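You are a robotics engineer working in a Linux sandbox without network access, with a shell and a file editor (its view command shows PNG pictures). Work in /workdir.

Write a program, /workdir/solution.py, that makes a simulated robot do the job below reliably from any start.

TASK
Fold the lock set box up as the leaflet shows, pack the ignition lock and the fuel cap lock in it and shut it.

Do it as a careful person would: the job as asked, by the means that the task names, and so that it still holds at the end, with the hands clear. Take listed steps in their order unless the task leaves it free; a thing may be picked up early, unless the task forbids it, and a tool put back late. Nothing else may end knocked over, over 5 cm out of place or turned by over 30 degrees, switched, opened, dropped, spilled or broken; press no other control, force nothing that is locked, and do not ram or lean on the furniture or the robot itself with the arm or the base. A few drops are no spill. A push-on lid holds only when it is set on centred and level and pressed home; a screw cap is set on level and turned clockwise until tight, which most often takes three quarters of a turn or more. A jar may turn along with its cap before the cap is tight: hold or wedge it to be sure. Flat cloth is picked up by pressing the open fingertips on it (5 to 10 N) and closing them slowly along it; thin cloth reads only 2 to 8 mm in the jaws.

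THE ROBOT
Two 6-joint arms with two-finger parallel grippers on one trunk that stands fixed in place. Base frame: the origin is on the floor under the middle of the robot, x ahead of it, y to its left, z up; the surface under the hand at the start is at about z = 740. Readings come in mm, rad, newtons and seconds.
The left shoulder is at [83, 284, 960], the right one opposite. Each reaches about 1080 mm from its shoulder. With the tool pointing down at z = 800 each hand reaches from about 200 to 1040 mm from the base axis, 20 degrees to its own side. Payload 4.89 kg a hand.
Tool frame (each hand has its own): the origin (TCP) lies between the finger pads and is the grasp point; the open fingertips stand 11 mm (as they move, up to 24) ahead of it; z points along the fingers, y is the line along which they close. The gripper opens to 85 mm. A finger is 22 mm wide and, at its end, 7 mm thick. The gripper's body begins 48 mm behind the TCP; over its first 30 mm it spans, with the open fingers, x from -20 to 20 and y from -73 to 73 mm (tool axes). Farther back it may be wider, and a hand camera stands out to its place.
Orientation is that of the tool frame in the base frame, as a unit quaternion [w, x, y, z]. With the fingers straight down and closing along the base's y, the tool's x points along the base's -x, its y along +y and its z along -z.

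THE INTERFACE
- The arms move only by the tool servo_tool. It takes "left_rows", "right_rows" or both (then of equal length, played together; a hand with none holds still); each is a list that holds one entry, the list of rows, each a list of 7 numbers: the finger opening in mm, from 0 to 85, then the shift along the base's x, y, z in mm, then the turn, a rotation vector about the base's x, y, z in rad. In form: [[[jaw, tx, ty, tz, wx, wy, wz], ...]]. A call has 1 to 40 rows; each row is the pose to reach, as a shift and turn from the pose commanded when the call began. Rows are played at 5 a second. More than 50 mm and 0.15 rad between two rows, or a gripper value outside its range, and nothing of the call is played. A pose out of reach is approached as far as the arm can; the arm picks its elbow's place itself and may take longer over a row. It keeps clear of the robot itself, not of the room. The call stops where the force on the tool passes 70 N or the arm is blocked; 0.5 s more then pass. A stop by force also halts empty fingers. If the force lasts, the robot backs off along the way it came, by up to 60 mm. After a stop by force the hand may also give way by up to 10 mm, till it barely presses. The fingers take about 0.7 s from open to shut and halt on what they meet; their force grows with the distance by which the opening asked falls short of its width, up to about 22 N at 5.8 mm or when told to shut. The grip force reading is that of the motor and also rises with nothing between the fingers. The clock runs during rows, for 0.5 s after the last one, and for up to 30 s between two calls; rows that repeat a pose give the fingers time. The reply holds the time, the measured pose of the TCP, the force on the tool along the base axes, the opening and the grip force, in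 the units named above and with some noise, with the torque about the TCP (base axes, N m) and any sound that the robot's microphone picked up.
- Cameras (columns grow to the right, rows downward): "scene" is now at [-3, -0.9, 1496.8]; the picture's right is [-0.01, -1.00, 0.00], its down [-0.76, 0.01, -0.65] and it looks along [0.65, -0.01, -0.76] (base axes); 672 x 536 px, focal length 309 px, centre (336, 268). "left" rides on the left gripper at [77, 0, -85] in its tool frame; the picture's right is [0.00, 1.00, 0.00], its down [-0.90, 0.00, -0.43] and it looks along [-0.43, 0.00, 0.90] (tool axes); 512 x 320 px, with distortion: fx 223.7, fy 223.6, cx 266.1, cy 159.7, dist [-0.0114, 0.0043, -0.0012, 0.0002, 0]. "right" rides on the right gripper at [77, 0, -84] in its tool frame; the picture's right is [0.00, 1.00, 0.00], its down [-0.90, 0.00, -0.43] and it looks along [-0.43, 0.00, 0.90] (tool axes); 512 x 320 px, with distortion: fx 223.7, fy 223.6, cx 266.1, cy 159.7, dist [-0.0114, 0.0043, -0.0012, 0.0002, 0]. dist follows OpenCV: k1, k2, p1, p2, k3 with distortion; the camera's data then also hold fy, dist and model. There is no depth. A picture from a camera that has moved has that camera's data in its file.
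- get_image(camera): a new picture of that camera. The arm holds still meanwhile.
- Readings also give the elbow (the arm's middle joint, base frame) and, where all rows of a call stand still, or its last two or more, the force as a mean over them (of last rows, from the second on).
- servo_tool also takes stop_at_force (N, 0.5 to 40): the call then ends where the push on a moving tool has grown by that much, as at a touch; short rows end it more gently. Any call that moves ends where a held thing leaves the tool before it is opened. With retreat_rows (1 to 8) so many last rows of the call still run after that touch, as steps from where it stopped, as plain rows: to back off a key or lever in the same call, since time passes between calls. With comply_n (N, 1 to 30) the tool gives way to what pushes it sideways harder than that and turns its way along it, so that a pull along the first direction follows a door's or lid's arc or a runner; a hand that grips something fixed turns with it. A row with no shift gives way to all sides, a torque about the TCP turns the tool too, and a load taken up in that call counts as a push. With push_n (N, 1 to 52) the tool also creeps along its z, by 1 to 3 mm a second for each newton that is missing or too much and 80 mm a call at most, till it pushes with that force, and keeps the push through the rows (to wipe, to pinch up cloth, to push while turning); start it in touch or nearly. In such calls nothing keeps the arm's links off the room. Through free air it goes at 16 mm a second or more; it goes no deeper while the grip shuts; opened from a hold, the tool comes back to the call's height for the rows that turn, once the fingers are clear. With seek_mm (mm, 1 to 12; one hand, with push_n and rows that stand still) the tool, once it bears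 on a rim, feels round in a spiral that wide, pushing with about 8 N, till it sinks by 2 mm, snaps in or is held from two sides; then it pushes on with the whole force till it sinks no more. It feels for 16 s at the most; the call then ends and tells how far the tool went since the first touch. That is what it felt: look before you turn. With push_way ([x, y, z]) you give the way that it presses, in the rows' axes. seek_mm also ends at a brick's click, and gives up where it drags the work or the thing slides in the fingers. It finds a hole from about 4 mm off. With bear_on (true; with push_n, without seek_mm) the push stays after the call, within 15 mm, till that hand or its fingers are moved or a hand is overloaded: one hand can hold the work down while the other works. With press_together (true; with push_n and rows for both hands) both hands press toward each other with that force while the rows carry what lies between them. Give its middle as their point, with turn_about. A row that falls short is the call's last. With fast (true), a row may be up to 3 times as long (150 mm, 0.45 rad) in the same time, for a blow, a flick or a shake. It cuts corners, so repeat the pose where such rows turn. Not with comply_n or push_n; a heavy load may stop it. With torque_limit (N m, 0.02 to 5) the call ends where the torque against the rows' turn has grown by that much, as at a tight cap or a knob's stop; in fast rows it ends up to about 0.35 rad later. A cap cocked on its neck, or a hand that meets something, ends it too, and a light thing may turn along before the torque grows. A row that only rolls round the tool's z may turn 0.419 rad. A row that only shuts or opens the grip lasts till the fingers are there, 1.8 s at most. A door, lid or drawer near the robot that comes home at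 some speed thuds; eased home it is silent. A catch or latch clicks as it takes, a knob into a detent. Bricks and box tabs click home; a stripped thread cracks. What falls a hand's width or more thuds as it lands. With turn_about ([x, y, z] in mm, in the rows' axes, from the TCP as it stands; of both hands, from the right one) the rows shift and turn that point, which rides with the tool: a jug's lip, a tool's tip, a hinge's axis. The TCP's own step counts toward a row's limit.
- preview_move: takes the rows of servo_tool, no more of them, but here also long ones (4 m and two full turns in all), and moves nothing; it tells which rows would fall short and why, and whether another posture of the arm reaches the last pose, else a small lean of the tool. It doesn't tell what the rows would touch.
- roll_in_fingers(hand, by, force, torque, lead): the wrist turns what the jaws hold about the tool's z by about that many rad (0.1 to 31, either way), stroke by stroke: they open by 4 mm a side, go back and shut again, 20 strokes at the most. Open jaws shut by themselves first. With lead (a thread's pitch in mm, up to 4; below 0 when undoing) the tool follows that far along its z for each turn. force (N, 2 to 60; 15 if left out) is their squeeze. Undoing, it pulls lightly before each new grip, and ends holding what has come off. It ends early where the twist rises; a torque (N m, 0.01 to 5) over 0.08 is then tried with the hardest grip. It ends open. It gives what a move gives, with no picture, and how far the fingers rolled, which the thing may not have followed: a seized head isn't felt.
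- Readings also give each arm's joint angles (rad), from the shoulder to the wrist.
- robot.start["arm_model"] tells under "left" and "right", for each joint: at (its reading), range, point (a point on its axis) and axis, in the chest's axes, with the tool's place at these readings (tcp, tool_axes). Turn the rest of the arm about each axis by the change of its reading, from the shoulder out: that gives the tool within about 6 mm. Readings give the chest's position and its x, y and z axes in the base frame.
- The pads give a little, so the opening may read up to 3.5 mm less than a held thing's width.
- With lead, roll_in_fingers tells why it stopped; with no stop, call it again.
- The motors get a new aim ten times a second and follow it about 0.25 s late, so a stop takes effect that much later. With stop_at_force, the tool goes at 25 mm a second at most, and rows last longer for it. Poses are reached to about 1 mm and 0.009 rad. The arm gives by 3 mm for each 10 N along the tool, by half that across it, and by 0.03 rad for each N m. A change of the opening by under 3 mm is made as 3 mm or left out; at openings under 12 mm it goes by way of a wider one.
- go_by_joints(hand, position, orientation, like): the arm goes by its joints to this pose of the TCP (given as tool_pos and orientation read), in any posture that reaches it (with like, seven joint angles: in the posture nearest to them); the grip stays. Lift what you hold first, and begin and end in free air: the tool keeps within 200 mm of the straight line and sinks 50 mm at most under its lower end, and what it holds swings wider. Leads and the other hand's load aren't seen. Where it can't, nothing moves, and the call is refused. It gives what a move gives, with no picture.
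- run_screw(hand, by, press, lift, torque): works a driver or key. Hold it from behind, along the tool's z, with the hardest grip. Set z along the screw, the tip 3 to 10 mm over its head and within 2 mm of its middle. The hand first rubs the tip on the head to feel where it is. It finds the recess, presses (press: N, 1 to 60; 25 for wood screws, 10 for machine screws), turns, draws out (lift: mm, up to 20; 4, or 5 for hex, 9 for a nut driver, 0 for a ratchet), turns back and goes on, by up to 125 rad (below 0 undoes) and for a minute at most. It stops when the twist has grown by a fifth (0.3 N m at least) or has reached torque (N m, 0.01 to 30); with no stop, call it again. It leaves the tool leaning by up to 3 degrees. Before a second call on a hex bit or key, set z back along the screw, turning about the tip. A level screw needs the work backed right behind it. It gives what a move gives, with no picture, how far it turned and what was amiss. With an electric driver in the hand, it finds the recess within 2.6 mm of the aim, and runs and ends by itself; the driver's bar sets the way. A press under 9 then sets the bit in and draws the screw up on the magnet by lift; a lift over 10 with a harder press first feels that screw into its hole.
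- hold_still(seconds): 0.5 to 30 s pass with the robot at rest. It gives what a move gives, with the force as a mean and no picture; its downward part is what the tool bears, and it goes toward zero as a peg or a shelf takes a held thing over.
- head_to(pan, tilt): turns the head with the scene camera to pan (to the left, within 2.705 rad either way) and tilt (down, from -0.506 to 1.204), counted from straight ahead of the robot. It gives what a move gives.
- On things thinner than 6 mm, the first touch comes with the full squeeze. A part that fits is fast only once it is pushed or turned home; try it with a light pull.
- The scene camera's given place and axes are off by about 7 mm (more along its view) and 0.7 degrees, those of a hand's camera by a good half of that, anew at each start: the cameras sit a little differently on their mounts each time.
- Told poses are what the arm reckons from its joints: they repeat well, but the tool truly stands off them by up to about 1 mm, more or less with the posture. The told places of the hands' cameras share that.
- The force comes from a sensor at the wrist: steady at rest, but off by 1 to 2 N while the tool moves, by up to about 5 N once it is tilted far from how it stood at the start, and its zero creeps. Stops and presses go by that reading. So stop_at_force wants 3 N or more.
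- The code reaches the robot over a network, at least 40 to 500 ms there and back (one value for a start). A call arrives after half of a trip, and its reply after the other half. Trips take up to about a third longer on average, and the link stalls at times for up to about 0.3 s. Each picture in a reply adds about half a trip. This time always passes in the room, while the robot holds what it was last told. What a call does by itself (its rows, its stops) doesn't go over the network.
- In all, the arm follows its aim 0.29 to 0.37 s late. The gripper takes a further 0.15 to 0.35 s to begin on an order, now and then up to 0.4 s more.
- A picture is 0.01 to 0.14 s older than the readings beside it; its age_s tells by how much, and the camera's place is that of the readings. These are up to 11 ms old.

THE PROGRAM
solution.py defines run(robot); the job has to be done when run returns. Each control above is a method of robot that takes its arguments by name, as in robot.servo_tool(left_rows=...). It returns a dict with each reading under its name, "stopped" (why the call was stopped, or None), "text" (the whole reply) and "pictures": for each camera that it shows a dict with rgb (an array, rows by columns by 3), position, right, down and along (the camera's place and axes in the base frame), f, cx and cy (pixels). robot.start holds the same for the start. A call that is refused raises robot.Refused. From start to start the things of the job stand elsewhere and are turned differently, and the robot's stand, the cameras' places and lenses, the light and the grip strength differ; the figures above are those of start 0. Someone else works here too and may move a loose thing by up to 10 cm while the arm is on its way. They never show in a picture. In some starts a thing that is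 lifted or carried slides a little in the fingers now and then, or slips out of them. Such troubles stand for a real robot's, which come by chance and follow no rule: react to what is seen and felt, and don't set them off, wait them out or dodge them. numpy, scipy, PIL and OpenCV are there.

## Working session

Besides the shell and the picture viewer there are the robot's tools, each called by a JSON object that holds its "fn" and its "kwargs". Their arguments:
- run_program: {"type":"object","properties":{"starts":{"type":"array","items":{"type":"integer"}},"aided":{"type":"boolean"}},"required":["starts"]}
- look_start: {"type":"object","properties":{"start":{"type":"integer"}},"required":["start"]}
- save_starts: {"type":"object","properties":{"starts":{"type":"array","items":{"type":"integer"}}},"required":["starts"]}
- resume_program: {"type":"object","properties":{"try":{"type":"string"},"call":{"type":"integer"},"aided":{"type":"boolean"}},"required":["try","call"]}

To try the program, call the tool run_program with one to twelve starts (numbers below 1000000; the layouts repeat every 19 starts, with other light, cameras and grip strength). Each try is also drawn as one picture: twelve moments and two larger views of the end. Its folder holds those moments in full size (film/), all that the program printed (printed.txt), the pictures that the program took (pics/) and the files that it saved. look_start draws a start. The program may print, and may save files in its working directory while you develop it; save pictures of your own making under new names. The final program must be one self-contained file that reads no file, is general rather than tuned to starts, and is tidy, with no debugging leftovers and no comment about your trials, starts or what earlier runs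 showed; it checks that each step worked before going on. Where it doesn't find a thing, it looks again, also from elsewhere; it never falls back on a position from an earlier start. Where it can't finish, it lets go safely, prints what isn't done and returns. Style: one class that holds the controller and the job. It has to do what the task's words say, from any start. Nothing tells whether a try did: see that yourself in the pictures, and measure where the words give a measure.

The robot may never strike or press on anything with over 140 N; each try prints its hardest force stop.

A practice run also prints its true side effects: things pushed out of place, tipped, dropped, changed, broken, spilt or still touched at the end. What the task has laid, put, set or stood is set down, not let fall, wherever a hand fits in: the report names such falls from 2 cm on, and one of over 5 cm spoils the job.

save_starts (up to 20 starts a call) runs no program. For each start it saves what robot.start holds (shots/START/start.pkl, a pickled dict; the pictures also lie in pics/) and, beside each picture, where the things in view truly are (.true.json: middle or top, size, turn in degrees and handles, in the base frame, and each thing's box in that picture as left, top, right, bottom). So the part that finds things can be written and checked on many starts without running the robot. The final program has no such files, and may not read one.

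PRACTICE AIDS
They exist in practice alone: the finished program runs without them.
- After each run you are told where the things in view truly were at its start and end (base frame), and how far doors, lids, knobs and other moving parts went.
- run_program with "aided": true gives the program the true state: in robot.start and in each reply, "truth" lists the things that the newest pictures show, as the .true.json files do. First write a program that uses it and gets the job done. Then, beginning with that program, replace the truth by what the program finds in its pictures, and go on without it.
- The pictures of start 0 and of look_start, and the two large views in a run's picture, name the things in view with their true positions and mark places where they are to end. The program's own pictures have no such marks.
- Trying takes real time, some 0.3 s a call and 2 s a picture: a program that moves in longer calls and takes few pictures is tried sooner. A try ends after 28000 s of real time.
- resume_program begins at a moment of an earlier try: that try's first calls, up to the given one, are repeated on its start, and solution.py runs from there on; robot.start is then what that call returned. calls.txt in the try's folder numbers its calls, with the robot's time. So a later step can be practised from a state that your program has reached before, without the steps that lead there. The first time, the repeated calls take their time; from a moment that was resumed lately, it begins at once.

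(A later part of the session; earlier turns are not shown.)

View /workdir/runs/035_start3/film.png

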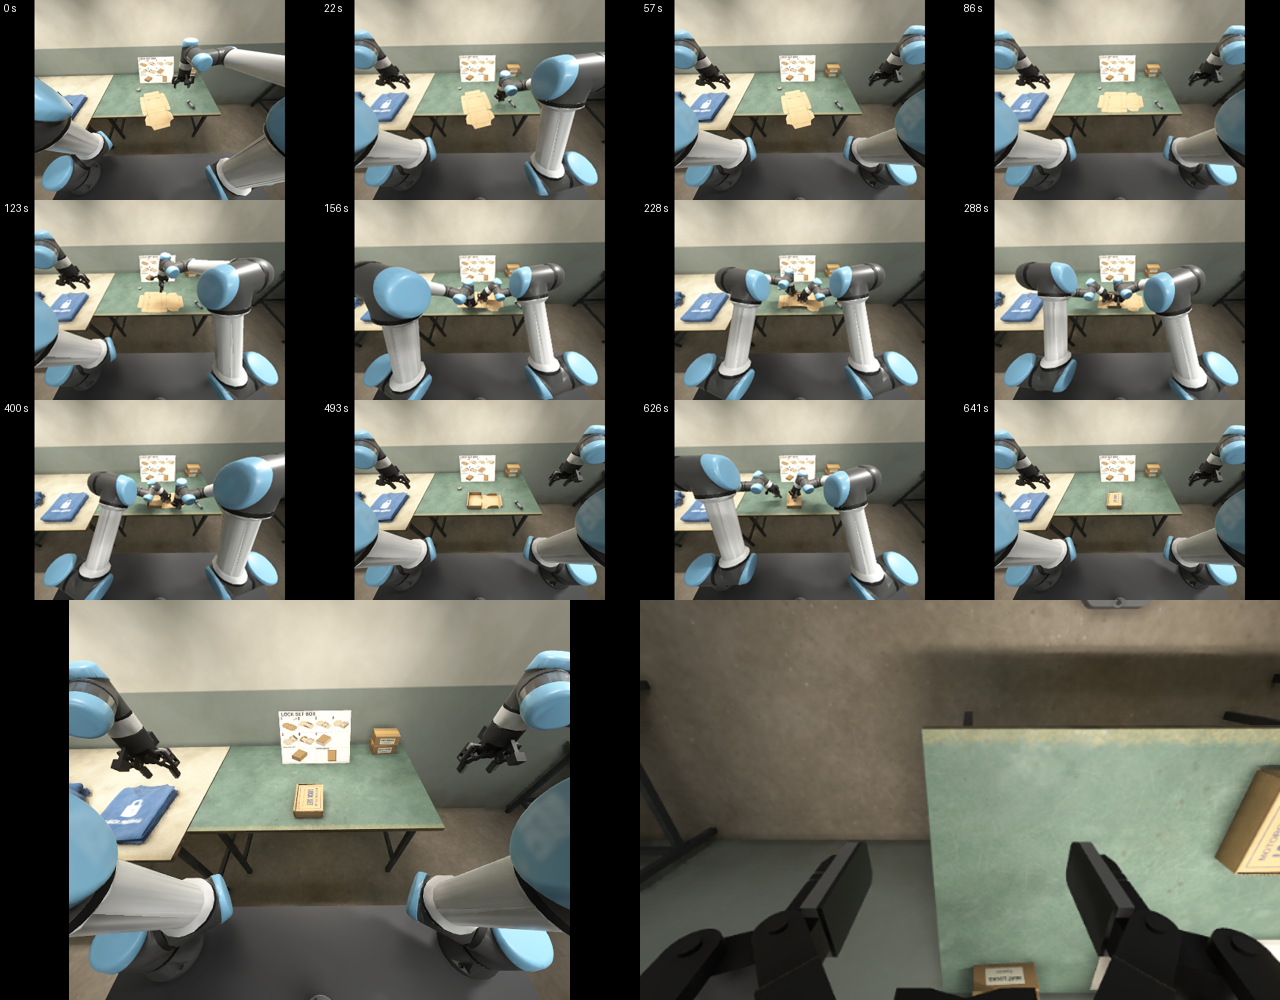

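```bash
cd /workdir && for s in 3 5 6 7 8 9; do echo == $s; grep -E "lid_is_down|measure_angle|STOP|DRIFT" runs/035_start$s/log.txt | sed -E 's/ (Lf|Rf|Lb|Rb|Ls|Rs|F|T|I|Lw|Rw|Fl)=-?[0-9]+//g; s/ +# measure_angle//' | cut -c1-220 | tr '\n' ';' | sed 's/;\([0-9]\)/\n\1/g'; echo; tail -2 runs/035_start$s/log.txt | cut -c1-250; done
```

```text
== 3
8 feel_table:626<lay_out_blank L[212.5 -17.7 -0.2]f[-1 0 1]w0 box(-0.0,-3.1,-0.4) STOP stopped in row 19 (left hand): the force on the tool changed by as much as was asked; the commanded pose now l
12 feel_table:626<lay_out_blank F[-214.6 94.6 -0. ]f[0 0 0]w0 box(-0.1,-3.0,-0.4) STOP stopped in row 19 (right hand): the force on the tool changed by as much as was asked; the commanded pose now 
25 lower:1041<transfer L[394.5 164.5 8.2]f[0 1 -2]w30 box(-0.2,-3.0,-0.3) ign[589 -381 757] fue[855 232 756] STOP stopped in row 6 (right hand): the force on the tool changed by as much as was asked; the commanded pose n; 84 ('side-', 0.16) ; 84 ('side+', 0.07) ; 84 ('front ear+', 0.08) ; 85 ('front ear-', 0.12) ; 83 ('back ear+', 0.06) ; 78 ('back ear-', 0.13) 
150 fold_front:877 L[0.5 44.6 5.4]f[-3 0 5]w0 F[40.8 -58.7 31.9]f[0 -1 -1]w22 box(-1.7,0.7,-0.4) STOP stopped in row 4 (left hand): the held thing left the tool; the commanded pose is now the measured one; 93 ('wing-', 0.13) ; 96 ('wing+', 0.11) ; 54 ('flap', 0.11) 
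226 lower:1041<transfer L[-30.1 2.8 11.8]f[-1 0 -1]w30 box(-0.9,-1.8,-0.8) ign[626 46 760] fue[855 232 756] STOP stopped in row 18 (right hand): the force on the tool changed by as much as was asked; the commanded pose n
246 lower:1041<transfer F[47.6 2. 11. ]f[-1 0 1]w57 box(-0.8,-1.8,-0.8) ign[626 46 760] fue[702 45 759] STOP stopped in row 18 (left hand): the force on the tool changed by as much as was asked; the commanded pose now l
281 stand_aside:252<lid_is_down F[-0.6 -129.4 64.5]f[-1 1 0]w0 box(-0.8,-2.8,-0.9) B=89 Lid=93
282 look_from:265<lid_is_down box(-0.8,-2.8,-0.9) B=89 Lid=93
283 look_from:266<lid_is_down PIC left box(-0.8,-2.8,-0.9) B=89 Lid=93 ign[627 46 760] fue[702 46 759];   # lid_is_down True 0 ;
time 640.5
285 PIC scene box(-0.4,-2.8,-0.7) ign[627 46 760] fue[702 46 759]
== 5
8 feel_table:626<lay_out_blank L[141.8 296. 0.2]f[0 0 1]w0 box(-1.9,-1.2,-0.5) STOP stopped in row 19 (left hand): the force on the tool changed by as much as was asked; the commanded pose now l
12 feel_table:626<lay_out_blank F[-151.8 -211.2 -0.2]f[0 0 0]w0 box(-1.9,-1.1,-0.4) STOP stopped in row 20 (right hand): the force on the tool changed by as much as was asked; the commanded pose now ; 84 ('side-', 0.38) ; 84 ('side+', 0.13) ; 86 ('front ear+', 0.1) ; 84 ('front ear-', 0.17) ; 83 ('back ear+', 0.19) ; 83 ('back ear-', 0.24) 
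129 fold_front:876 L[0.5 45.5 5.6]f[-2 0 2]w0 F[39.8 -53.2 33. ]f[-1 -1 5]w35 box(-0.9,1.5,-0.2) STOP stopped in row 17 (right hand): the held thing left the tool; the commanded pose is now the measured one; 95 ('wing-', 0.29) ; 96 ('wing+', 0.23) ; 51 ('flap', 0.23) 
216 lower:1041<transfer F[-30.3 2.8 11.2]f[0 0 -1]w30 box(-1.5,-1.3,-0.0) ign[681 -67 760] fue[917 188 756] STOP stopped in row 18 (right hand): the force on the tool changed by as much as was asked; the commanded pose n
236 lower:1041<transfer L[47.2 1.8 11.1]f[0 0 -1]w56 box(-1.6,-1.4,-0.1) ign[681 -67 760] fue[755 -64 759] STOP stopped in row 18 (left hand): the force on the tool changed by as much as was asked; the commanded pose now
271 stand_aside:252<lid_is_down F[-0.1 -129.2 64.4]f[-1 0 0]w0 box(-0.5,-2.9,-0.1) B=88 Lid=94
272 look_from:265<lid_is_down box(-0.4,-3.1,-0.3) B=88 Lid=94
273 look_from:266<lid_is_down PIC right box(-0.4,-3.1,-0.3) B=88 Lid=94 ign[682 -68 760] fue[756 -66 759];   # lid_is_down True 0 ;
time 596.3
275 PIC scene box(-0.3,-3.1,-0.3) ign[682 -68 760] fue[756 -66 759]
== 6
8 feel_table:626<lay_out_blank L[207.1 -98.4 -0. ]f[0 0 1]w0 box(2.5,-1.6,0.3) STOP stopped in row 20 (left hand): the force on the tool changed by as much as was asked; the commanded pose now l
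12 feel_table:626<lay_out_blank F[95.9 397. 0.1]f[0 -1 1]w0 box(2.5,-1.6,0.3) STOP stopped in row 20 (right hand): the force on the tool changed by as much as was asked; the commanded pose now 
25 lower:1041<transfer L[-101.9 507.9 7.5]f[0 0 -1]w30 box(-2.6,-1.5,0.4) ign[542 -363 757] fue[822 399 756] STOP stopped in row 6 (right hand): the force on the tool changed by as much as was asked; the commanded pose n; 83 ('side-', 0.13) ; 82 ('side+', 0.12) ; 81 ('front ear+', 0.11) ; 81 ('front ear-', 0.09) ; 80 ('back ear+', 0.1) ; 82 ('back ear-', 0.2) 
150 let_go:824<fold_front L[1.3 59.3 109.8]f[-2 -1 0]w0 F[39.9 -61.3 19.5]f[0 0 1]w18 box(-0.5,0.2,-0.1) STOP stopped in row 4 (left hand): the held thing left the tool; the commanded pose is now the measured one; 95 ('wing-', 0.23) ; 94 ('wing+', 0.13) ; 48 ('flap', 0.13) 
225 lower:1041<transfer L[-30.3 2.9 11.4]f[0 0 -1]w30 box(0.0,-0.9,0.1) ign[582 64 760] fue[822 399 756] STOP stopped in row 18 (right hand): the force on the tool changed by as much as was asked; the commanded pose now 
245 lower:1041<transfer F[47.3 1.9 11.5]f[0 0 -2]w56 box(0.3,-1.0,0.1) ign[582 64 760] fue[660 64 759] STOP stopped in row 18 (left hand): the force on the tool changed by as much as was asked; the commanded pose now l
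280 stand_aside:252<lid_is_down F[-0.4 -128.9 64.1]f[0 0 -1]w0 box(1.2,-3.1,0.4) B=89 Lid=93
281 look_from:265<lid_is_down box(1.3,-3.1,0.4) B=89 Lid=93
282 look_from:266<lid_is_down PIC left box(1.3,-3.1,0.4) B=89 Lid=93 ign[583 65 760] fue[661 66 759];   # lid_is_down True 0 ;
time 685.2
284 PIC scene box(1.4,-3.1,0.4) ign[583 65 760] fue[661 66 759]
== 7
8 feel_table:626<lay_out_blank L[-212.1 189. 0.2]f[0 0 1]w0 box(-2.9,0.1,-0.1) STOP stopped in row 19 (left hand): the force on the tool changed by as much as was asked; the commanded pose now l
12 feel_table:626<lay_out_blank F[-40.4 -278.7 -0.4]f[0 1 1]w0 box(-2.9,0.1,-0.1) STOP stopped in row 19 (right hand): the force on the tool changed by as much as was asked; the commanded pose now ; 83 ('side-', 0.41) ; 82 ('side+', 0.16) ; 76 ('front ear+', 0.1) ; 77 ('front ear-', 0.22) ; 79 ('back ear+', 0.19) ; 80 ('back ear-', 0.25) 
128 fold_front:876 L[0.7 45.4 5.4]f[-3 1 6]w0 F[41.2 -53.4 38.7]f[-1 -2 5]w32 box(1.9,1.0,-0.0) STOP stopped in row 17 (right hand): the held thing left the tool; the commanded pose is now the measured one; 95 ('wing-', 0.28) ; 95 ('wing+', 0.25) ; 45 ('flap', 0.25) 
204 lower:1041<transfer F[-29. 4. 11.9]f[-1 0 0]w30 box(1.5,0.6,0.0) ign[679 -45 760] fue[777 355 756] STOP stopped in row 18 (right hand): the force on the tool changed by as much as was asked; the commanded pose now 
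236 lower:1041<transfer L[47.2 1.8 12. ]f[0 0 0]w57 box(1.5,0.7,-0.1) ign[679 -44 760] fue[757 -46 759] STOP stopped in row 18 (left hand): the force on the tool changed by as much as was asked; the commanded pose now l
271 stand_aside:252<lid_is_down F[0.2 -129.8 64.7]f[0 0 0]w0 box(2.3,-1.9,-0.4) B=88 Lid=95
272 look_from:265<lid_is_down box(2.3,-1.9,-0.4) B=88 Lid=95
273 look_from:266<lid_is_down PIC right box(2.3,-1.9,-0.4) B=88 Lid=95 ign[680 -46 760] fue[758 -49 759];   # lid_is_down True 0 ;
time 606.5
275 PIC scene box(2.7,-1.9,-0.2) ign[680 -46 760] fue[758 -49 759]
== 8
8 feel_table:626<lay_out_blank L[-41.8 -256.2 -0.3]f[0 0 1]w0 box(0.2,-1.2,-0.2) STOP stopped in row 19 (left hand): the force on the tool changed by as much as was asked; the commanded pose now l
12 feel_table:626<lay_out_blank F[238.1 156.3 -0.3]f[0 0 1]w0 box(0.1,-1.2,-0.2) STOP stopped in row 20 (right hand): the force on the tool changed by as much as was asked; the commanded pose now ; 84 ('side-', 0.16) ; 83 ('side+', 0.1) ; 81 ('front ear+', 0.07) ; 83 ('front ear-', 0.14) ; 80 ('back ear+', 0.09) ; 79 ('back ear-', 0.17) ; 92 ('wing-', 0.14) ; 94 ('wing+', 0.12) ; 51 ('flap', 0.12) 
206 lower:1041<transfer L[-30.1 3.6 10.8]f[1 -1 1]w30 box(0.2,-2.2,-0.4) ign[683 60 760] fue[919 251 756] STOP stopped in row 18 (right hand): the force on the tool changed by as much as was asked; the commanded pose now
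238 lower:1041<transfer F[47.6 2.2 11.4]f[-1 -1 0]w56 box(0.5,-1.9,-0.3) ign[683 60 760] fue[756 64 759] STOP stopped in row 18 (left hand): the force on the tool changed by as much as was asked; the commanded pose now l
273 stand_aside:252<lid_is_down F[-0.1 -129.7 64.8]f[-1 0 0]w0 box(1.0,-3.5,-0.2) B=89 Lid=94
274 look_from:265<lid_is_down box(1.0,-3.4,-0.3) B=89 Lid=94
275 look_from:266<lid_is_down PIC left box(1.0,-3.4,-0.3) B=89 Lid=94 ign[684 61 760] fue[757 66 759];   # lid_is_down True 4 ;
time 687.0
277 PIC scene box(1.4,-3.3,-0.6) ign[684 61 760] fue[757 66 759]
== 9
8 feel_table:626<lay_out_blank L[-182.2 -179.1 -0.8]f[0 0 1]w0 box(-1.1,3.6,0.1) STOP stopped in row 20 (left hand): the force on the tool changed by as much as was asked; the commanded pose now l
12 feel_table:626<lay_out_blank F[232.8 96.6 -0. ]f[-1 0 1]w0 box(-1.2,3.7,0.1) STOP stopped in row 20 (right hand): the force on the tool changed by as much as was asked; the commanded pose now ; 83 ('side-', 0.23) ; 82 ('side+', 0.16) ; 78 ('front ear+', 0.13) ; 78 ('front ear-', 0.15) ; 82 ('back ear+', 0.14) ; 84 ('back ear-', 0.21) 
131 fold_front:877 L[0.4 45.1 5.3]f[0 4 2]w0 F[39.8 -58.5 22.7]f[0 2 2]w18 box(1.5,3.3,-0.1) STOP stopped in row 4 (left hand): the held thing left the tool; the commanded pose is now the measured one
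132 fold_front:877 L[0.5 44.9 5.3]f[1 4 3]w0 F[40.1 -59.7 21.1]f[-1 2 1]w16 box(1.5,2.5,0.0) STOP stopped in row 1 (left hand): the held thing left the tool; the commanded pose is now the measured one; 94 ('wing-', 0.15) ; 94 ('wing+', 0.18) ; 42 ('flap', 0.18) 
208 lower:1041<transfer L[-28.9 3. 10.6]f[-1 0 -2]w30 box(1.3,1.8,0.0) ign[676 66 760] fue[859 348 756] STOP stopped in row 18 (right hand): the force on the tool changed by as much as was asked; the commanded pose now 
228 lower:1041<transfer F[47.3 1.8 11.2]f[-1 0 1]w57 box(1.5,2.0,0.0) ign[676 66 760] fue[753 66 759] STOP stopped in row 18 (left hand): the force on the tool changed by as much as was asked; the commanded pose now l
263 stand_aside:252<lid_is_down F[-0.4 -129.2 64.7]f[-2 -1 1]w0 box(1.8,-1.1,0.2) B=88 Lid=95
264 look_from:265<lid_is_down box(1.7,-1.2,0.3) B=88 Lid=95
265 look_from:266<lid_is_down PIC left box(1.7,-1.2,0.3) B=88 Lid=95 ign[677 68 760] fue[754 69 759];   # lid_is_down True 0 ;
time 654.0
267 PIC scene box(1.6,-1.3,0.3) ign[677 68 760] fue[754 69 759]
```

{"fn": "run_program", "kwargs": {"starts": [10,11,12,13,14,15,16,17,18], "aided": true}}

```text
start 10: the program ran to its end; ended at 721 s after 325 calls; force stops 0; side effects: none; picture: runs/036_start10/film.png
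truly, at the start (base frame, mm): lock set box middle [705.0, -118.0, 741.0], turned 148.0 degrees; ignition lock middle [736.0, -415.0, 757.0], turned -36.0 degrees; lock set box inside top [704.0, -119.0, 743.0], turned 148.0 degrees; fuel cap lock middle [779.0, 209.0, 756.0], turned 71.0 degrees; lock set box lid flap middle [566.0, -343.0, 741.0], turned to 0.0 degrees (shut 90.0, open 0.0); lock set box left lid wing middle [698.0, -330.0, 741.0], turned to 0.0 degrees (shut 90.0, open 0.0); lock set box lid middle [610.0, -272.0, 741.0], turned to -0.0 degrees (shut 90.0, open 0.0); lock set box left back ear middle [754.0, -257.0, 741.0], turned to 0.0 degrees (shut 90.0, open 0.0); lock set box back wall middle [656.0, -197.0, 741.0], turned to -0.0 degrees (shut 90.0, open 0.0); lock set box right lid wing middle [519.0, -220.0, 741.0], turned to 0.0 degrees (shut 90.0, open 0.0); lock set box right back ear middle [558.0, -136.0, 741.0], turned to 0.0 degrees (shut 90.0, open 0.0); lock set box right front ear middle [656.0, 24.0, 741.0], turned to -0.0 degrees (shut 90.0, open 0.0); lock set box left side middle [803.0, -178.0, 741.0], turned to -0.0 degrees (shut 90.0, open 0.0); lock set box right side middle [606.0, -57.0, 741.0], turned to 0.0 degrees (shut 90.0, open 0.0); lock set box inner wall middle [782.0, 8.0, 741.0], turned to -0.0 degrees (shut 90.0, open 0.0); lock set box wall top middle [768.0, -15.0, 741.0], turned to -0.0 degrees (shut 90.0, open 0.0)
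truly, at the end (base frame, mm): lock set box middle [718.0, 25.0, 741.0], turned 180.0 degrees
truly, parts that move: lock set box lid flap turns from 90 (shut) to 0 (open) degrees: 0 at the start, 0 to 109 on the way, 85.9 at the end; lock set box left lid wing turns from 90 (shut) to 0 (open) degrees: 0 at the start, 0 to 158.9 on the way, 94.8 at the end; lock set box lid turns from 90 (shut) to 0 (open) degrees: -0 at the start, -0.1 to 93.9 on the way, 93.9 at the end; lock set box left back ear turns from 90 (shut) to 0 (open) degrees: 0 at the start, -10.8 to 146 on the way, 89.5 at the end; lock set box back wall turns from 90 (shut) to 0 (open) degrees: -0 at the start, -0.9 to 90.5 on the way, 88.3 at the end; lock set box right lid wing turns from 90 (shut) to 0 (open) degrees: 0 at the start, 0 to 160 on the way, 95.4 at the end; lock set box right back ear turns from 90 (shut) to 0 (open) degrees: 0 at the start, -17.4 to 143.4 on the way, 89.5 at the end; lock set box right front ear turns from 90 (shut) to 0 (open) degrees: -0 at the start, -17.4 to 145 on the way, 89.6 at the end
The box is folded, both locks are in it and its lid is shut.

start 11: the program ran to its end; ended at 623 s after 278 calls; force stops 0; side effects: none; picture: runs/036_start11/film.png
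truly, at the start (base frame, mm): lock set box middle [788.0, 115.0, 741.0], turned 159.0 degrees; ignition lock middle [897.0, -140.0, 757.0], turned 26.0 degrees; lock set box inside top [787.0, 114.0, 743.0], turned 159.0 degrees; fuel cap lock middle [658.0, 448.0, 756.0], turned 36.0 degrees; lock set box lid flap middle [691.0, -131.0, 741.0], turned to 0.0 degrees (shut 90.0, open 0.0); lock set box right lid wing middle [623.0, -18.0, 741.0], turned to 0.0 degrees (shut 90.0, open 0.0); lock set box lid middle [722.0, -54.0, 741.0], turned to -0.0 degrees (shut 90.0, open 0.0); lock set box right front ear middle [715.0, 246.0, 741.0], turned to -0.0 degrees (shut 90.0, open 0.0); lock set box right back ear middle [646.0, 71.0, 741.0], turned to 0.0 degrees (shut 90.0, open 0.0); lock set box back wall middle [754.0, 28.0, 741.0], turned to -0.0 degrees (shut 90.0, open 0.0); lock set box left lid wing middle [818.0, -95.0, 741.0], turned to 0.0 degrees (shut 90.0, open 0.0); lock set box inner wall middle [842.0, 253.0, 741.0], turned to 0.0 degrees (shut 90.0, open 0.0); lock set box wall top middle [832.0, 228.0, 741.0], turned to -0.0 degrees (shut 90.0, open 0.0); lock set box right side middle [680.0, 157.0, 741.0], turned to 0.0 degrees (shut 90.0, open 0.0); lock set box front wall middle [822.0, 202.0, 741.0], turned to -0.0 degrees (shut 90.0, open 0.0); lock set box left back ear middle [861.0, -13.0, 741.0], turned to 0.0 degrees (shut 90.0, open 0.0)
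truly, at the end (base frame, mm): 
truly, parts that move: lock set box lid flap turns from 90 (shut) to 0 (open) degrees: 0 at the start, 0 to 106.4 on the way, 85 at the end; lock set box right lid wing turns from 90 (shut) to 0 (open) degrees: 0 at the start, 0 to 158.7 on the way, 94.3 at the end; lock set box lid turns from 90 (shut) to 0 (open) degrees: -0 at the start, -0.2 to 94.7 on the way, 94.7 at the end; lock set box right front ear turns from 90 (shut) to 0 (open) degrees: -0 at the start, -17 to 145.3 on the way, 89.6 at the end; lock set box right back ear turns from 90 (shut) to 0 (open) degrees: 0 at the start, -17 to 146.6 on the way, 89.4 at the end; lock set box back wall turns from 90 (shut) to 0 (open) degrees: -0 at the start, -0.8 to 90.5 on the way, 87.5 at the end; lock set box left lid wing turns from 90 (shut) to 0 (open) degrees: 0 at the start, 0 to 159.1 on the way, 94.4 at the end; lock set box inner wall turns from 90 (shut) to 0 (open) degrees: 0 at the start, -0.1 to 122.1 on the way, 99.1 at the end
The box is folded, both locks are in it and its lid is shut.

start 12: the program ran to its end; ended at 675 s after 285 calls; force stops 0; side effects: none; picture: runs/036_start12/film.png
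truly, at the start (base frame, mm): lock set box middle [650.0, -9.0, 741.0], turned -35.0 degrees; ignition lock middle [658.0, -342.0, 757.0], turned -42.0 degrees; lock set box inside top [651.0, -7.0, 743.0], turned -35.0 degrees; fuel cap lock middle [565.0, 228.0, 756.0], turned -18.0 degrees; lock set box left back ear middle [608.0, 133.0, 741.0], turned to 0.0 degrees (shut 90.0, open 0.0); lock set box inner wall middle [566.0, -130.0, 741.0], turned to 0.0 degrees (shut 90.0, open 0.0); lock set box left lid wing middle [668.0, 202.0, 741.0], turned to 0.0 degrees (shut 90.0, open 0.0); lock set box wall top middle [581.0, -108.0, 741.0], turned to -0.0 degrees (shut 90.0, open 0.0); lock set box left side middle [555.0, 57.0, 741.0], turned to 0.0 degrees (shut 90.0, open 0.0); lock set box right front ear middle [691.0, -153.0, 741.0], turned to -0.0 degrees (shut 90.0, open 0.0); lock set box front wall middle [597.0, -85.0, 741.0], turned to -0.0 degrees (shut 90.0, open 0.0); lock set box back wall middle [703.0, 68.0, 741.0], turned to -0.0 degrees (shut 90.0, open 0.0); lock set box lid middle [753.0, 140.0, 741.0], turned to -0.0 degrees (shut 90.0, open 0.0); lock set box lid flap middle [801.0, 209.0, 741.0], turned to 0.0 degrees (shut 90.0, open 0.0); lock set box left front ear middle [501.0, -21.0, 741.0], turned to -0.0 degrees (shut 90.0, open 0.0); lock set box right side middle [745.0, -75.0, 741.0], turned to 0.0 degrees (shut 90.0, open 0.0)
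truly, at the end (base frame, mm): lock set box middle [611.0, -49.0, 741.0], turned 0.0 degrees; ignition lock middle [582.0, -44.0, 760.0], turned 49.0 degrees; lock set box inside top [611.0, -47.0, 743.0], turned 0.0 degrees; fuel cap lock middle [658.0, -46.0, 759.0], turned -18.0 degrees
truly, parts that move: lock set box left back ear turns from 90 (shut) to 0 (open) degrees: 0 at the start, -18.7 to 144 on the way, 89.4 at the end; lock set box inner wall turns from 90 (shut) to 0 (open) degrees: 0 at the start, -0.2 to 122.3 on the way, 98 at the end; lock set box left lid wing turns from 90 (shut) to 0 (open) degrees: 0 at the start, 0 to 158.4 on the way, 93.8 at the end; lock set box wall top turns from 90 (shut) to 0 (open) degrees: -0 at the start, -0 to 83 on the way, 81 at the end; lock set box left side turns from 90 (shut) to 0 (open) degrees: 0 at the start, 0 to 142.8 on the way, 89.7 at the end; lock set box right front ear turns from 90 (shut) to 0 (open) degrees: -0 at the start, -14.5 to 146.7 on the way, 89.6 at the end; lock set box front wall turns from 90 (shut) to 0 (open) degrees: -0 at the start, -0 to 90.6 on the way, 89.5 at the end; lock set box back wall turns from 90 (shut) to 0 (open) degrees: -0 at the start, -0.9 to 90.5 on the way, 87.5 at the end
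The box is folded, both locks are in it and its lid is shut.

start 13: the program ran to its end; ended at 473 s after 217 calls; force stops 0; side effects: none; picture: runs/036_start13/film.png
truly, at the start (base frame, mm): lock set box middle [788.0, -20.0, 741.0], turned 134.0 degrees; ignition lock middle [646.0, -370.0, 757.0], turned -46.0 degrees; lock set box inside top [787.0, -21.0, 743.0], turned 134.0 degrees; fuel cap lock middle [718.0, 238.0, 756.0], turned -120.0 degrees; lock set box lid flap middle [599.0, -205.0, 741.0], turned to 0.0 degrees (shut 90.0, open 0.0); lock set box right front ear middle [775.0, 129.0, 741.0], turned to -0.0 degrees (shut 90.0, open 0.0); lock set box lid middle [659.0, -147.0, 741.0], turned to -0.0 degrees (shut 90.0, open 0.0); lock set box right side middle [707.0, 63.0, 741.0], turned to 0.0 degrees (shut 90.0, open 0.0); lock set box left lid wing middle [730.0, -224.0, 741.0], turned to 0.0 degrees (shut 90.0, open 0.0); lock set box right lid wing middle [583.0, -74.0, 741.0], turned to 0.0 degrees (shut 90.0, open 0.0); lock set box back wall middle [722.0, -85.0, 741.0], turned to -0.0 degrees (shut 90.0, open 0.0); lock set box inner wall middle [894.0, 83.0, 741.0], turned to 0.0 degrees (shut 90.0, open 0.0); lock set box wall top middle [874.0, 65.0, 741.0], turned to -0.0 degrees (shut 90.0, open 0.0); lock set box front wall middle [855.0, 45.0, 741.0], turned to -0.0 degrees (shut 90.0, open 0.0); lock set box left back ear middle [803.0, -167.0, 741.0], turned to 0.0 degrees (shut 90.0, open 0.0); lock set box right back ear middle [641.0, -3.0, 741.0], turned to 0.0 degrees (shut 90.0, open 0.0)
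truly, at the end (base frame, mm): lock set box middle [715.0, 61.0, 741.0], turned 180.0 degrees; ignition lock middle [646.0, -370.0, 757.0], turned -46.0 degrees; lock set box inside top [715.0, 59.0, 743.0], turned 180.0 degrees; fuel cap lock middle [720.0, 366.0, 756.0], turned -120.0 degrees
truly, parts that move: lock set box lid flap turns from 90 (shut) to 0 (open) degrees: 0 at the start, 0 to 0 on the way, -0 at the end; lock set box right front ear turns from 90 (shut) to 0 (open) degrees: -0 at the start, -13.5 to 147.6 on the way, 85.4 at the end; lock set box lid turns from 90 (shut) to 0 (open) degrees: -0 at the start, -0.3 to 2.4 on the way, -0.3 at the end; lock set box right side turns from 90 (shut) to 0 (open) degrees: 0 at the start, 0 to 141 on the way, 84.2 at the end; lock set box left lid wing turns from 90 (shut) to 0 (open) degrees: 0 at the start, 0 to 0 on the way, 0 at the end; lock set box right lid wing turns from 90 (shut) to 0 (open) degrees: 0 at the start, 0 to 0 on the way, 0 at the end; lock set box back wall turns from 90 (shut) to 0 (open) degrees: -0 at the start, -0.6 to 2.4 on the way, 0.2 at the end; lock set box inner wall turns from 90 (shut) to 0 (open) degrees: 0 at the start, -0.1 to 91.7 on the way, 52.9 at the end
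Stopped because the inner wall's tabs did not click into their slots. Not done: locking the front wall, folding the lid's wings and flap up, packing the locks, shutting the lid.

start 14: the program ran to its end; ended at 696 s after 296 calls; force stops 0; side effects: none; picture: runs/036_start14/film.png
truly, at the start (base frame, mm): lock set box middle [763.0, 45.0, 741.0], turned 9.0 degrees; ignition lock middle [590.0, -308.0, 757.0], turned 62.0 degrees; lock set box inside top [762.0, 46.0, 743.0], turned 9.0 degrees; fuel cap lock middle [820.0, 360.0, 756.0], turned -113.0 degrees; lock set box left lid wing middle [631.0, 211.0, 741.0], turned to 0.0 degrees (shut 90.0, open 0.0); lock set box left back ear middle [634.0, 119.0, 741.0], turned to 0.0 degrees (shut 90.0, open 0.0); lock set box lid flap middle [722.0, 306.0, 741.0], turned to 0.0 degrees (shut 90.0, open 0.0); lock set box lid middle [735.0, 224.0, 741.0], turned to -0.0 degrees (shut 90.0, open 0.0); lock set box left front ear middle [663.0, -67.0, 741.0], turned to -0.0 degrees (shut 90.0, open 0.0); lock set box back wall middle [748.0, 137.0, 741.0], turned to -0.0 degrees (shut 90.0, open 0.0); lock set box left side middle [648.0, 27.0, 741.0], turned to 0.0 degrees (shut 90.0, open 0.0); lock set box right lid wing middle [838.0, 243.0, 741.0], turned to 0.0 degrees (shut 90.0, open 0.0); lock set box inner wall middle [785.0, -101.0, 741.0], turned to -0.0 degrees (shut 90.0, open 0.0); lock set box wall top middle [781.0, -75.0, 741.0], turned to -0.0 degrees (shut 90.0, open 0.0); lock set box front wall middle [777.0, -48.0, 741.0], turned to -0.0 degrees (shut 90.0, open 0.0); lock set box right back ear middle [862.0, 154.0, 741.0], turned to 0.0 degrees (shut 90.0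, open 0.0)
truly, at the end (base frame, mm): lock set box middle [662.0, -70.0, 741.0], turned 0.0 degrees; ignition lock middle [630.0, -68.0, 760.0], turned 49.0 degrees; lock set box inside top [662.0, -69.0, 743.0], turned 0.0 degrees; fuel cap lock middle [709.0, -70.0, 759.0], turned -113.0 degrees
truly, parts that move: lock set box left lid wing turns from 90 (shut) to 0 (open) degrees: 0 at the start, 0 to 157.5 on the way, 93.5 at the end; lock set box left back ear turns from 90 (shut) to 0 (open) degrees: 0 at the start, -18.6 to 148.4 on the way, 89.4 at the end; lock set box lid flap turns from 90 (shut) to 0 (open) degrees: 0 at the start, 0 to 104.8 on the way, 85 at the end; lock set box lid turns from 90 (shut) to 0 (open) degrees: -0 at the start, -0.2 to 94.7 on the way, 94.7 at the end; lock set box left front ear turns from 90 (shut) to 0 (open) degrees: -0 at the start, -18.6 to 147.3 on the way, 89.6 at the end; lock set box back wall turns from 90 (shut) to 0 (open) degrees: -0 at the start, -1 to 90.5 on the way, 87.5 at the end; lock set box left side turns from 90 (shut) to 0 (open) degrees: 0 at the start, 0 to 142.7 on the way, 89.7 at the end; lock set box right lid wing turns from 90 (shut) to 0 (open) degrees: 0 at the start, 0 to 159.1 on the way, 94.3 at the end
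The box is folded, both locks are in it and its lid is shut.

start 15: the program ran to its end; ended at 684 s after 283 calls; force stops 0; side effects: none; picture: runs/036_start15/film.png
truly, at the start (base frame, mm): lock set box middle [725.0, -208.0, 741.0], turned 15.0 degrees; ignition lock middle [570.0, -396.0, 757.0], turned -73.0 degrees; lock set box inside top [724.0, -206.0, 743.0], turned 15.0 degrees; fuel cap lock middle [746.0, 198.0, 756.0], turned -143.0 degrees; lock set box left front ear middle [638.0, -329.0, 741.0], turned to -0.0 degrees (shut 90.0, open 0.0); lock set box left side middle [613.0, -238.0, 741.0], turned to 0.0 degrees (shut 90.0, open 0.0); lock set box wall top middle [756.0, -324.0, 741.0], turned to -0.0 degrees (shut 90.0, open 0.0); lock set box inner wall middle [763.0, -350.0, 741.0], turned to 0.0 degrees (shut 90.0, open 0.0); lock set box front wall middle [749.0, -298.0, 741.0], turned to -0.0 degrees (shut 90.0, open 0.0); lock set box lid flap middle [656.0, 48.0, 741.0], turned to 0.0 degrees (shut 90.0, open 0.0); lock set box left back ear middle [589.0, -148.0, 741.0], turned to 0.0 degrees (shut 90.0, open 0.0); lock set box left lid wing middle [575.0, -57.0, 741.0], turned to 0.0 degrees (shut 90.0, open 0.0); lock set box lid middle [677.0, -33.0, 741.0], turned to -0.0 degrees (shut 90.0, open 0.0); lock set box right front ear middle [861.0, -269.0, 741.0], turned to -0.0 degrees (shut 90.0, open 0.0); lock set box back wall middle [700.0, -118.0, 741.0], turned to -0.0 degrees (shut 90.0, open 0.0); lock set box right side middle [836.0, -178.0, 741.0], turned to 0.0 degrees (shut 90.0, open 0.0)
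truly, at the end (base frame, mm): lock set box middle [616.0, -70.0, 741.0], turned 0.0 degrees; ignition lock middle [587.0, -64.0, 760.0], turned 49.0 degrees; lock set box inside top [616.0, -68.0, 743.0], turned 0.0 degrees; fuel cap lock middle [663.0, -67.0, 759.0], turned -144.0 degrees
truly, parts that move: lock set box left front ear turns from 90 (shut) to 0 (open) degrees: -0 at the start, -20.7 to 147.4 on the way, 89.6 at the end; lock set box left side turns from 90 (shut) to 0 (open) degrees: 0 at the start, 0 to 143.5 on the way, 89.6 at the end; lock set box wall top turns from 90 (shut) to 0 (open) degrees: -0 at the start, -0 to 82.9 on the way, 81.1 at the end; lock set box inner wall turns from 90 (shut) to 0 (open) degrees: 0 at the start, -0.1 to 122.8 on the way, 98 at the end; lock set box front wall turns from 90 (shut) to 0 (open) degrees: -0 at the start, -0 to 90.8 on the way, 89.5 at the end; lock set box lid flap turns from 90 (shut) to 0 (open) degrees: 0 at the start, 0 to 113.2 on the way, 86.6 at the end; lock set box left back ear turns from 90 (shut) to 0 (open) degrees: 0 at the start, -20.6 to 147.1 on the way, 89.5 at the end; lock set box left lid wing turns from 90 (shut) to 0 (open) degrees: 0 at the start, 0 to 158.9 on the way, 94.8 at the end
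The box is folded, both locks are in it and its lid is shut.

start 16: the program ran to its end; ended at 624 s after 288 calls; force stops 0; side effects: none; picture: runs/036_start16/film.png
truly, at the start (base frame, mm): lock set box middle [583.0, 45.0, 741.0], turned -17.0 degrees; ignition lock middle [663.0, -308.0, 757.0], turned 78.0 degrees; lock set box inside top [584.0, 47.0, 743.0], turned -17.0 degrees; fuel cap lock middle [541.0, 347.0, 756.0], turned -167.0 degrees; lock set box inner wall middle [539.0, -96.0, 741.0], turned to 0.0 degrees (shut 90.0, open 0.0); lock set box wall top middle [547.0, -70.0, 741.0], turned to -0.0 degrees (shut 90.0, open 0.0); lock set box right front ear middle [665.0, -80.0, 741.0], turned to -0.0 degrees (shut 90.0, open 0.0); lock set box front wall middle [556.0, -44.0, 741.0], turned to -0.0 degrees (shut 90.0, open 0.0); lock set box left back ear middle [501.0, 168.0, 741.0], turned to 0.0 degrees (shut 90.0, open 0.0); lock set box left lid wing middle [538.0, 252.0, 741.0], turned to 0.0 degrees (shut 90.0, open 0.0); lock set box back wall middle [611.0, 134.0, 741.0], turned to -0.0 degrees (shut 90.0, open 0.0); lock set box lid middle [637.0, 218.0, 741.0], turned to -0.0 degrees (shut 90.0, open 0.0); lock set box left front ear middle [445.0, -11.0, 741.0], turned to -0.0 degrees (shut 90.0, open 0.0); lock set box left side middle [473.0, 80.0, 741.0], turned to 0.0 degrees (shut 90.0, open 0.0); lock set box right side middle [694.0, 11.0, 741.0], turned to 0.0 degrees (shut 90.0, open 0.0); lock set box lid flap middle [662.0, 298.0, 741.0], turned to 0.0 degrees (shut 90.0, open 0.0)
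truly, at the end (base frame, mm): lock set box middle [563.0, -25.0, 741.0], turned -1.0 degrees; ignition lock middle [534.0, -24.0, 760.0], turned 49.0 degrees; lock set box inside top [563.0, -23.0, 743.0], turned -1.0 degrees; fuel cap lock middle [610.0, -24.0, 759.0], turned -165.0 degrees
truly, parts that move: lock set box inner wall turns from 90 (shut) to 0 (open) degrees: 0 at the start, -0.3 to 124 on the way, 97.7 at the end; lock set box wall top turns from 90 (shut) to 0 (open) degrees: -0 at the start, -0 to 83.2 on the way, 81.4 at the end; lock set box right front ear turns from 90 (shut) to 0 (open) degrees: -0 at the start, -14.3 to 143.9 on the way, 89.6 at the end; lock set box front wall turns from 90 (shut) to 0 (open) degrees: -0 at the start, -0 to 90.6 on the way, 89.5 at the end; lock set box left back ear turns from 90 (shut) to 0 (open) degrees: 0 at the start, -20.7 to 147.5 on the way, 89.4 at the end; lock set box left lid wing turns from 90 (shut) to 0 (open) degrees: 0 at the start, 0 to 160.6 on the way, 95.1 at the end; lock set box back wall turns from 90 (shut) to 0 (open) degrees: -0 at the start, -0.9 to 90.6 on the way, 87.5 at the end; lock set box lid turns from 90 (shut) to 0 (open) degrees: -0 at the start, -0.1 to 94.7 on the way, 94.7 at the end
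The box is folded, both locks are in it and its lid is shut.

start 17: the program ran to its end; ended at 608 s after 265 calls; force stops 0; side effects: none; picture: runs/036_start17/film.png
truly, at the start (base frame, mm): lock set box middle [728.0, -39.0, 741.0], turned -137.0 degrees; ignition lock middle [964.0, -363.0, 757.0], turned -179.0 degrees; lock set box inside top [730.0, -40.0, 743.0], turned -137.0 degrees; fuel cap lock middle [812.0, 322.0, 756.0], turned -117.0 degrees; lock set box inner wall middle [627.0, 69.0, 741.0], turned to 0.0 degrees (shut 90.0, open 0.0); lock set box left front ear middle [748.0, 109.0, 741.0], turned to -0.0 degrees (shut 90.0, open 0.0); lock set box wall top middle [646.0, 49.0, 741.0], turned to -0.0 degrees (shut 90.0, open 0.0); lock set box front wall middle [665.0, 29.0, 741.0], turned to -0.0 degrees (shut 90.0, open 0.0); lock set box right back ear middle [707.0, -186.0, 741.0], turned to 0.0 degrees (shut 90.0, open 0.0); lock set box right side middle [644.0, -118.0, 741.0], turned to 0.0 degrees (shut 90.0, open 0.0); lock set box right lid wing middle [778.0, -245.0, 741.0], turned to 0.0 degrees (shut 90.0, open 0.0); lock set box left side middle [813.0, 40.0, 741.0], turned to 0.0 degrees (shut 90.0, open 0.0); lock set box right front ear middle [579.0, -49.0, 741.0], turned to -0.0 degrees (shut 90.0, open 0.0); lock set box back wall middle [792.0, -107.0, 741.0], turned to -0.0 degrees (shut 90.0, open 0.0); lock set box lid middle [852.0, -171.0, 741.0], turned to -0.0 degrees (shut 90.0, open 0.0); lock set box left back ear middle [876.0, -28.0, 741.0], turned to 0.0 degrees (shut 90.0, open 0.0)
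truly, at the end (base frame, mm): 
truly, parts that move: lock set box inner wall turns from 90 (shut) to 0 (open) degrees: 0 at the start, -0.1 to 120.8 on the way, 99.2 at the end; lock set box left front ear turns from 90 (shut) to 0 (open) degrees: -0 at the start, -13.9 to 145.3 on the way, 89.6 at the end; lock set box wall top turns from 90 (shut) to 0 (open) degrees: -0 at the start, -0 to 81.6 on the way, 79.8 at the end; lock set box front wall turns from 90 (shut) to 0 (open) degrees: -0 at the start, -0 to 90.6 on the way, 89.5 at the end; lock set box right back ear turns from 90 (shut) to 0 (open) degrees: 0 at the start, -17.7 to 147 on the way, 89.5 at the end; lock set box right side turns from 90 (shut) to 0 (open) degrees: 0 at the start, 0 to 142.4 on the way, 89.7 at the end; lock set box right lid wing turns from 90 (shut) to 0 (open) degrees: 0 at the start, 0 to 158.5 on the way, 94.5 at the end; lock set box left side turns from 90 (shut) to 0 (open) degrees: 0 at the start, 0 to 141.2 on the way, 89.7 at the end
The box is folded, both locks are in it and its lid is shut.

start 18: the program ran to its end; ended at 687 s after 301 calls; force stops 0; side effects: none; picture: runs/036_start18/film.png
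truly, at the start (base frame, mm): lock set box middle [680.0, 32.0, 741.0], turned 157.0 degrees; ignition lock middle [635.0, -294.0, 757.0], turned -173.0 degrees; lock set box inside top [680.0, 30.0, 743.0], turned 157.0 degrees; fuel cap lock middle [589.0, 468.0, 756.0], turned -130.0 degrees; lock set box right lid wing middle [511.0, -95.0, 741.0], turned to 0.0 degrees (shut 90.0, open 0.0); lock set box lid middle [608.0, -134.0, 741.0], turned to -0.0 degrees (shut 90.0, open 0.0); lock set box lid flap middle [575.0, -211.0, 741.0], turned to 0.0 degrees (shut 90.0, open 0.0); lock set box right back ear middle [538.0, -7.0, 741.0], turned to 0.0 degrees (shut 90.0, open 0.0); lock set box back wall middle [643.0, -54.0, 741.0], turned to -0.0 degrees (shut 90.0, open 0.0); lock set box left lid wing middle [704.0, -179.0, 741.0], turned to 0.0 degrees (shut 90.0, open 0.0); lock set box left back ear middle [750.0, -99.0, 741.0], turned to 0.0 degrees (shut 90.0, open 0.0); lock set box right side middle [574.0, 78.0, 741.0], turned to 0.0 degrees (shut 90.0, open 0.0); lock set box right front ear middle [612.0, 165.0, 741.0], turned to -0.0 degrees (shut 90.0, open 0.0); lock set box inner wall middle [739.0, 167.0, 741.0], turned to 0.0 degrees (shut 90.0, open 0.0); lock set box left side middle [787.0, -14.0, 741.0], turned to 0.0 degrees (shut 90.0, open 0.0); lock set box wall top middle [728.0, 143.0, 741.0], turned to -0.0 degrees (shut 90.0, open 0.0)
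truly, at the end (base frame, mm): lock set box middle [615.0, 72.0, 741.0], turned -180.0 degrees
truly, parts that move: lock set box right lid wing turns from 90 (shut) to 0 (open) degrees: 0 at the start, 0 to 158.6 on the way, 94.1 at the end; lock set box lid turns from 90 (shut) to 0 (open) degrees: -0 at the start, -0.2 to 95 on the way, 95 at the end; lock set box lid flap turns from 90 (shut) to 0 (open) degrees: 0 at the start, 0 to 103.5 on the way, 84.7 at the end; lock set box right back ear turns from 90 (shut) to 0 (open) degrees: 0 at the start, -18.2 to 147.3 on the way, 89.4 at the end; lock set box back wall turns from 90 (shut) to 0 (open) degrees: -0 at the start, -1.1 to 90.5 on the way, 87.5 at the end; lock set box left lid wing turns from 90 (shut) to 0 (open) degrees: 0 at the start, 0 to 160.3 on the way, 94.9 at the end; lock set box left back ear turns from 90 (shut) to 0 (open) degrees: 0 at the start, -16.6 to 145.8 on the way, 89.5 at the end; lock set box right side turns from 90 (shut) to 0 (open) degrees: 0 at the start, 0 to 142.6 on the way, 90 at the end
The box is folded, both locks are in it and its lid is shut.
```

```bash
cd /workdir && ls -lt v | head -50; ls pics | head
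```

```text
total 12852
-rw-r--r-- 1 agent agent 1977754 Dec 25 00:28 a.png
-rw-r--r-- 1 agent agent 1190871 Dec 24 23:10 m.png
-rw-r--r-- 1 agent agent 2943803 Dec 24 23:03 flat.npy
-rw-r--r-- 1 agent agent 1424512 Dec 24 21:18 b.png
-rw-r--r-- 1 agent agent 1826628 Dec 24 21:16 all1.png
-rw-r--r-- 1 agent agent 3082971 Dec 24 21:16 all0.png
-rw-r--r-- 1 agent agent  705122 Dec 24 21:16 c.png
```

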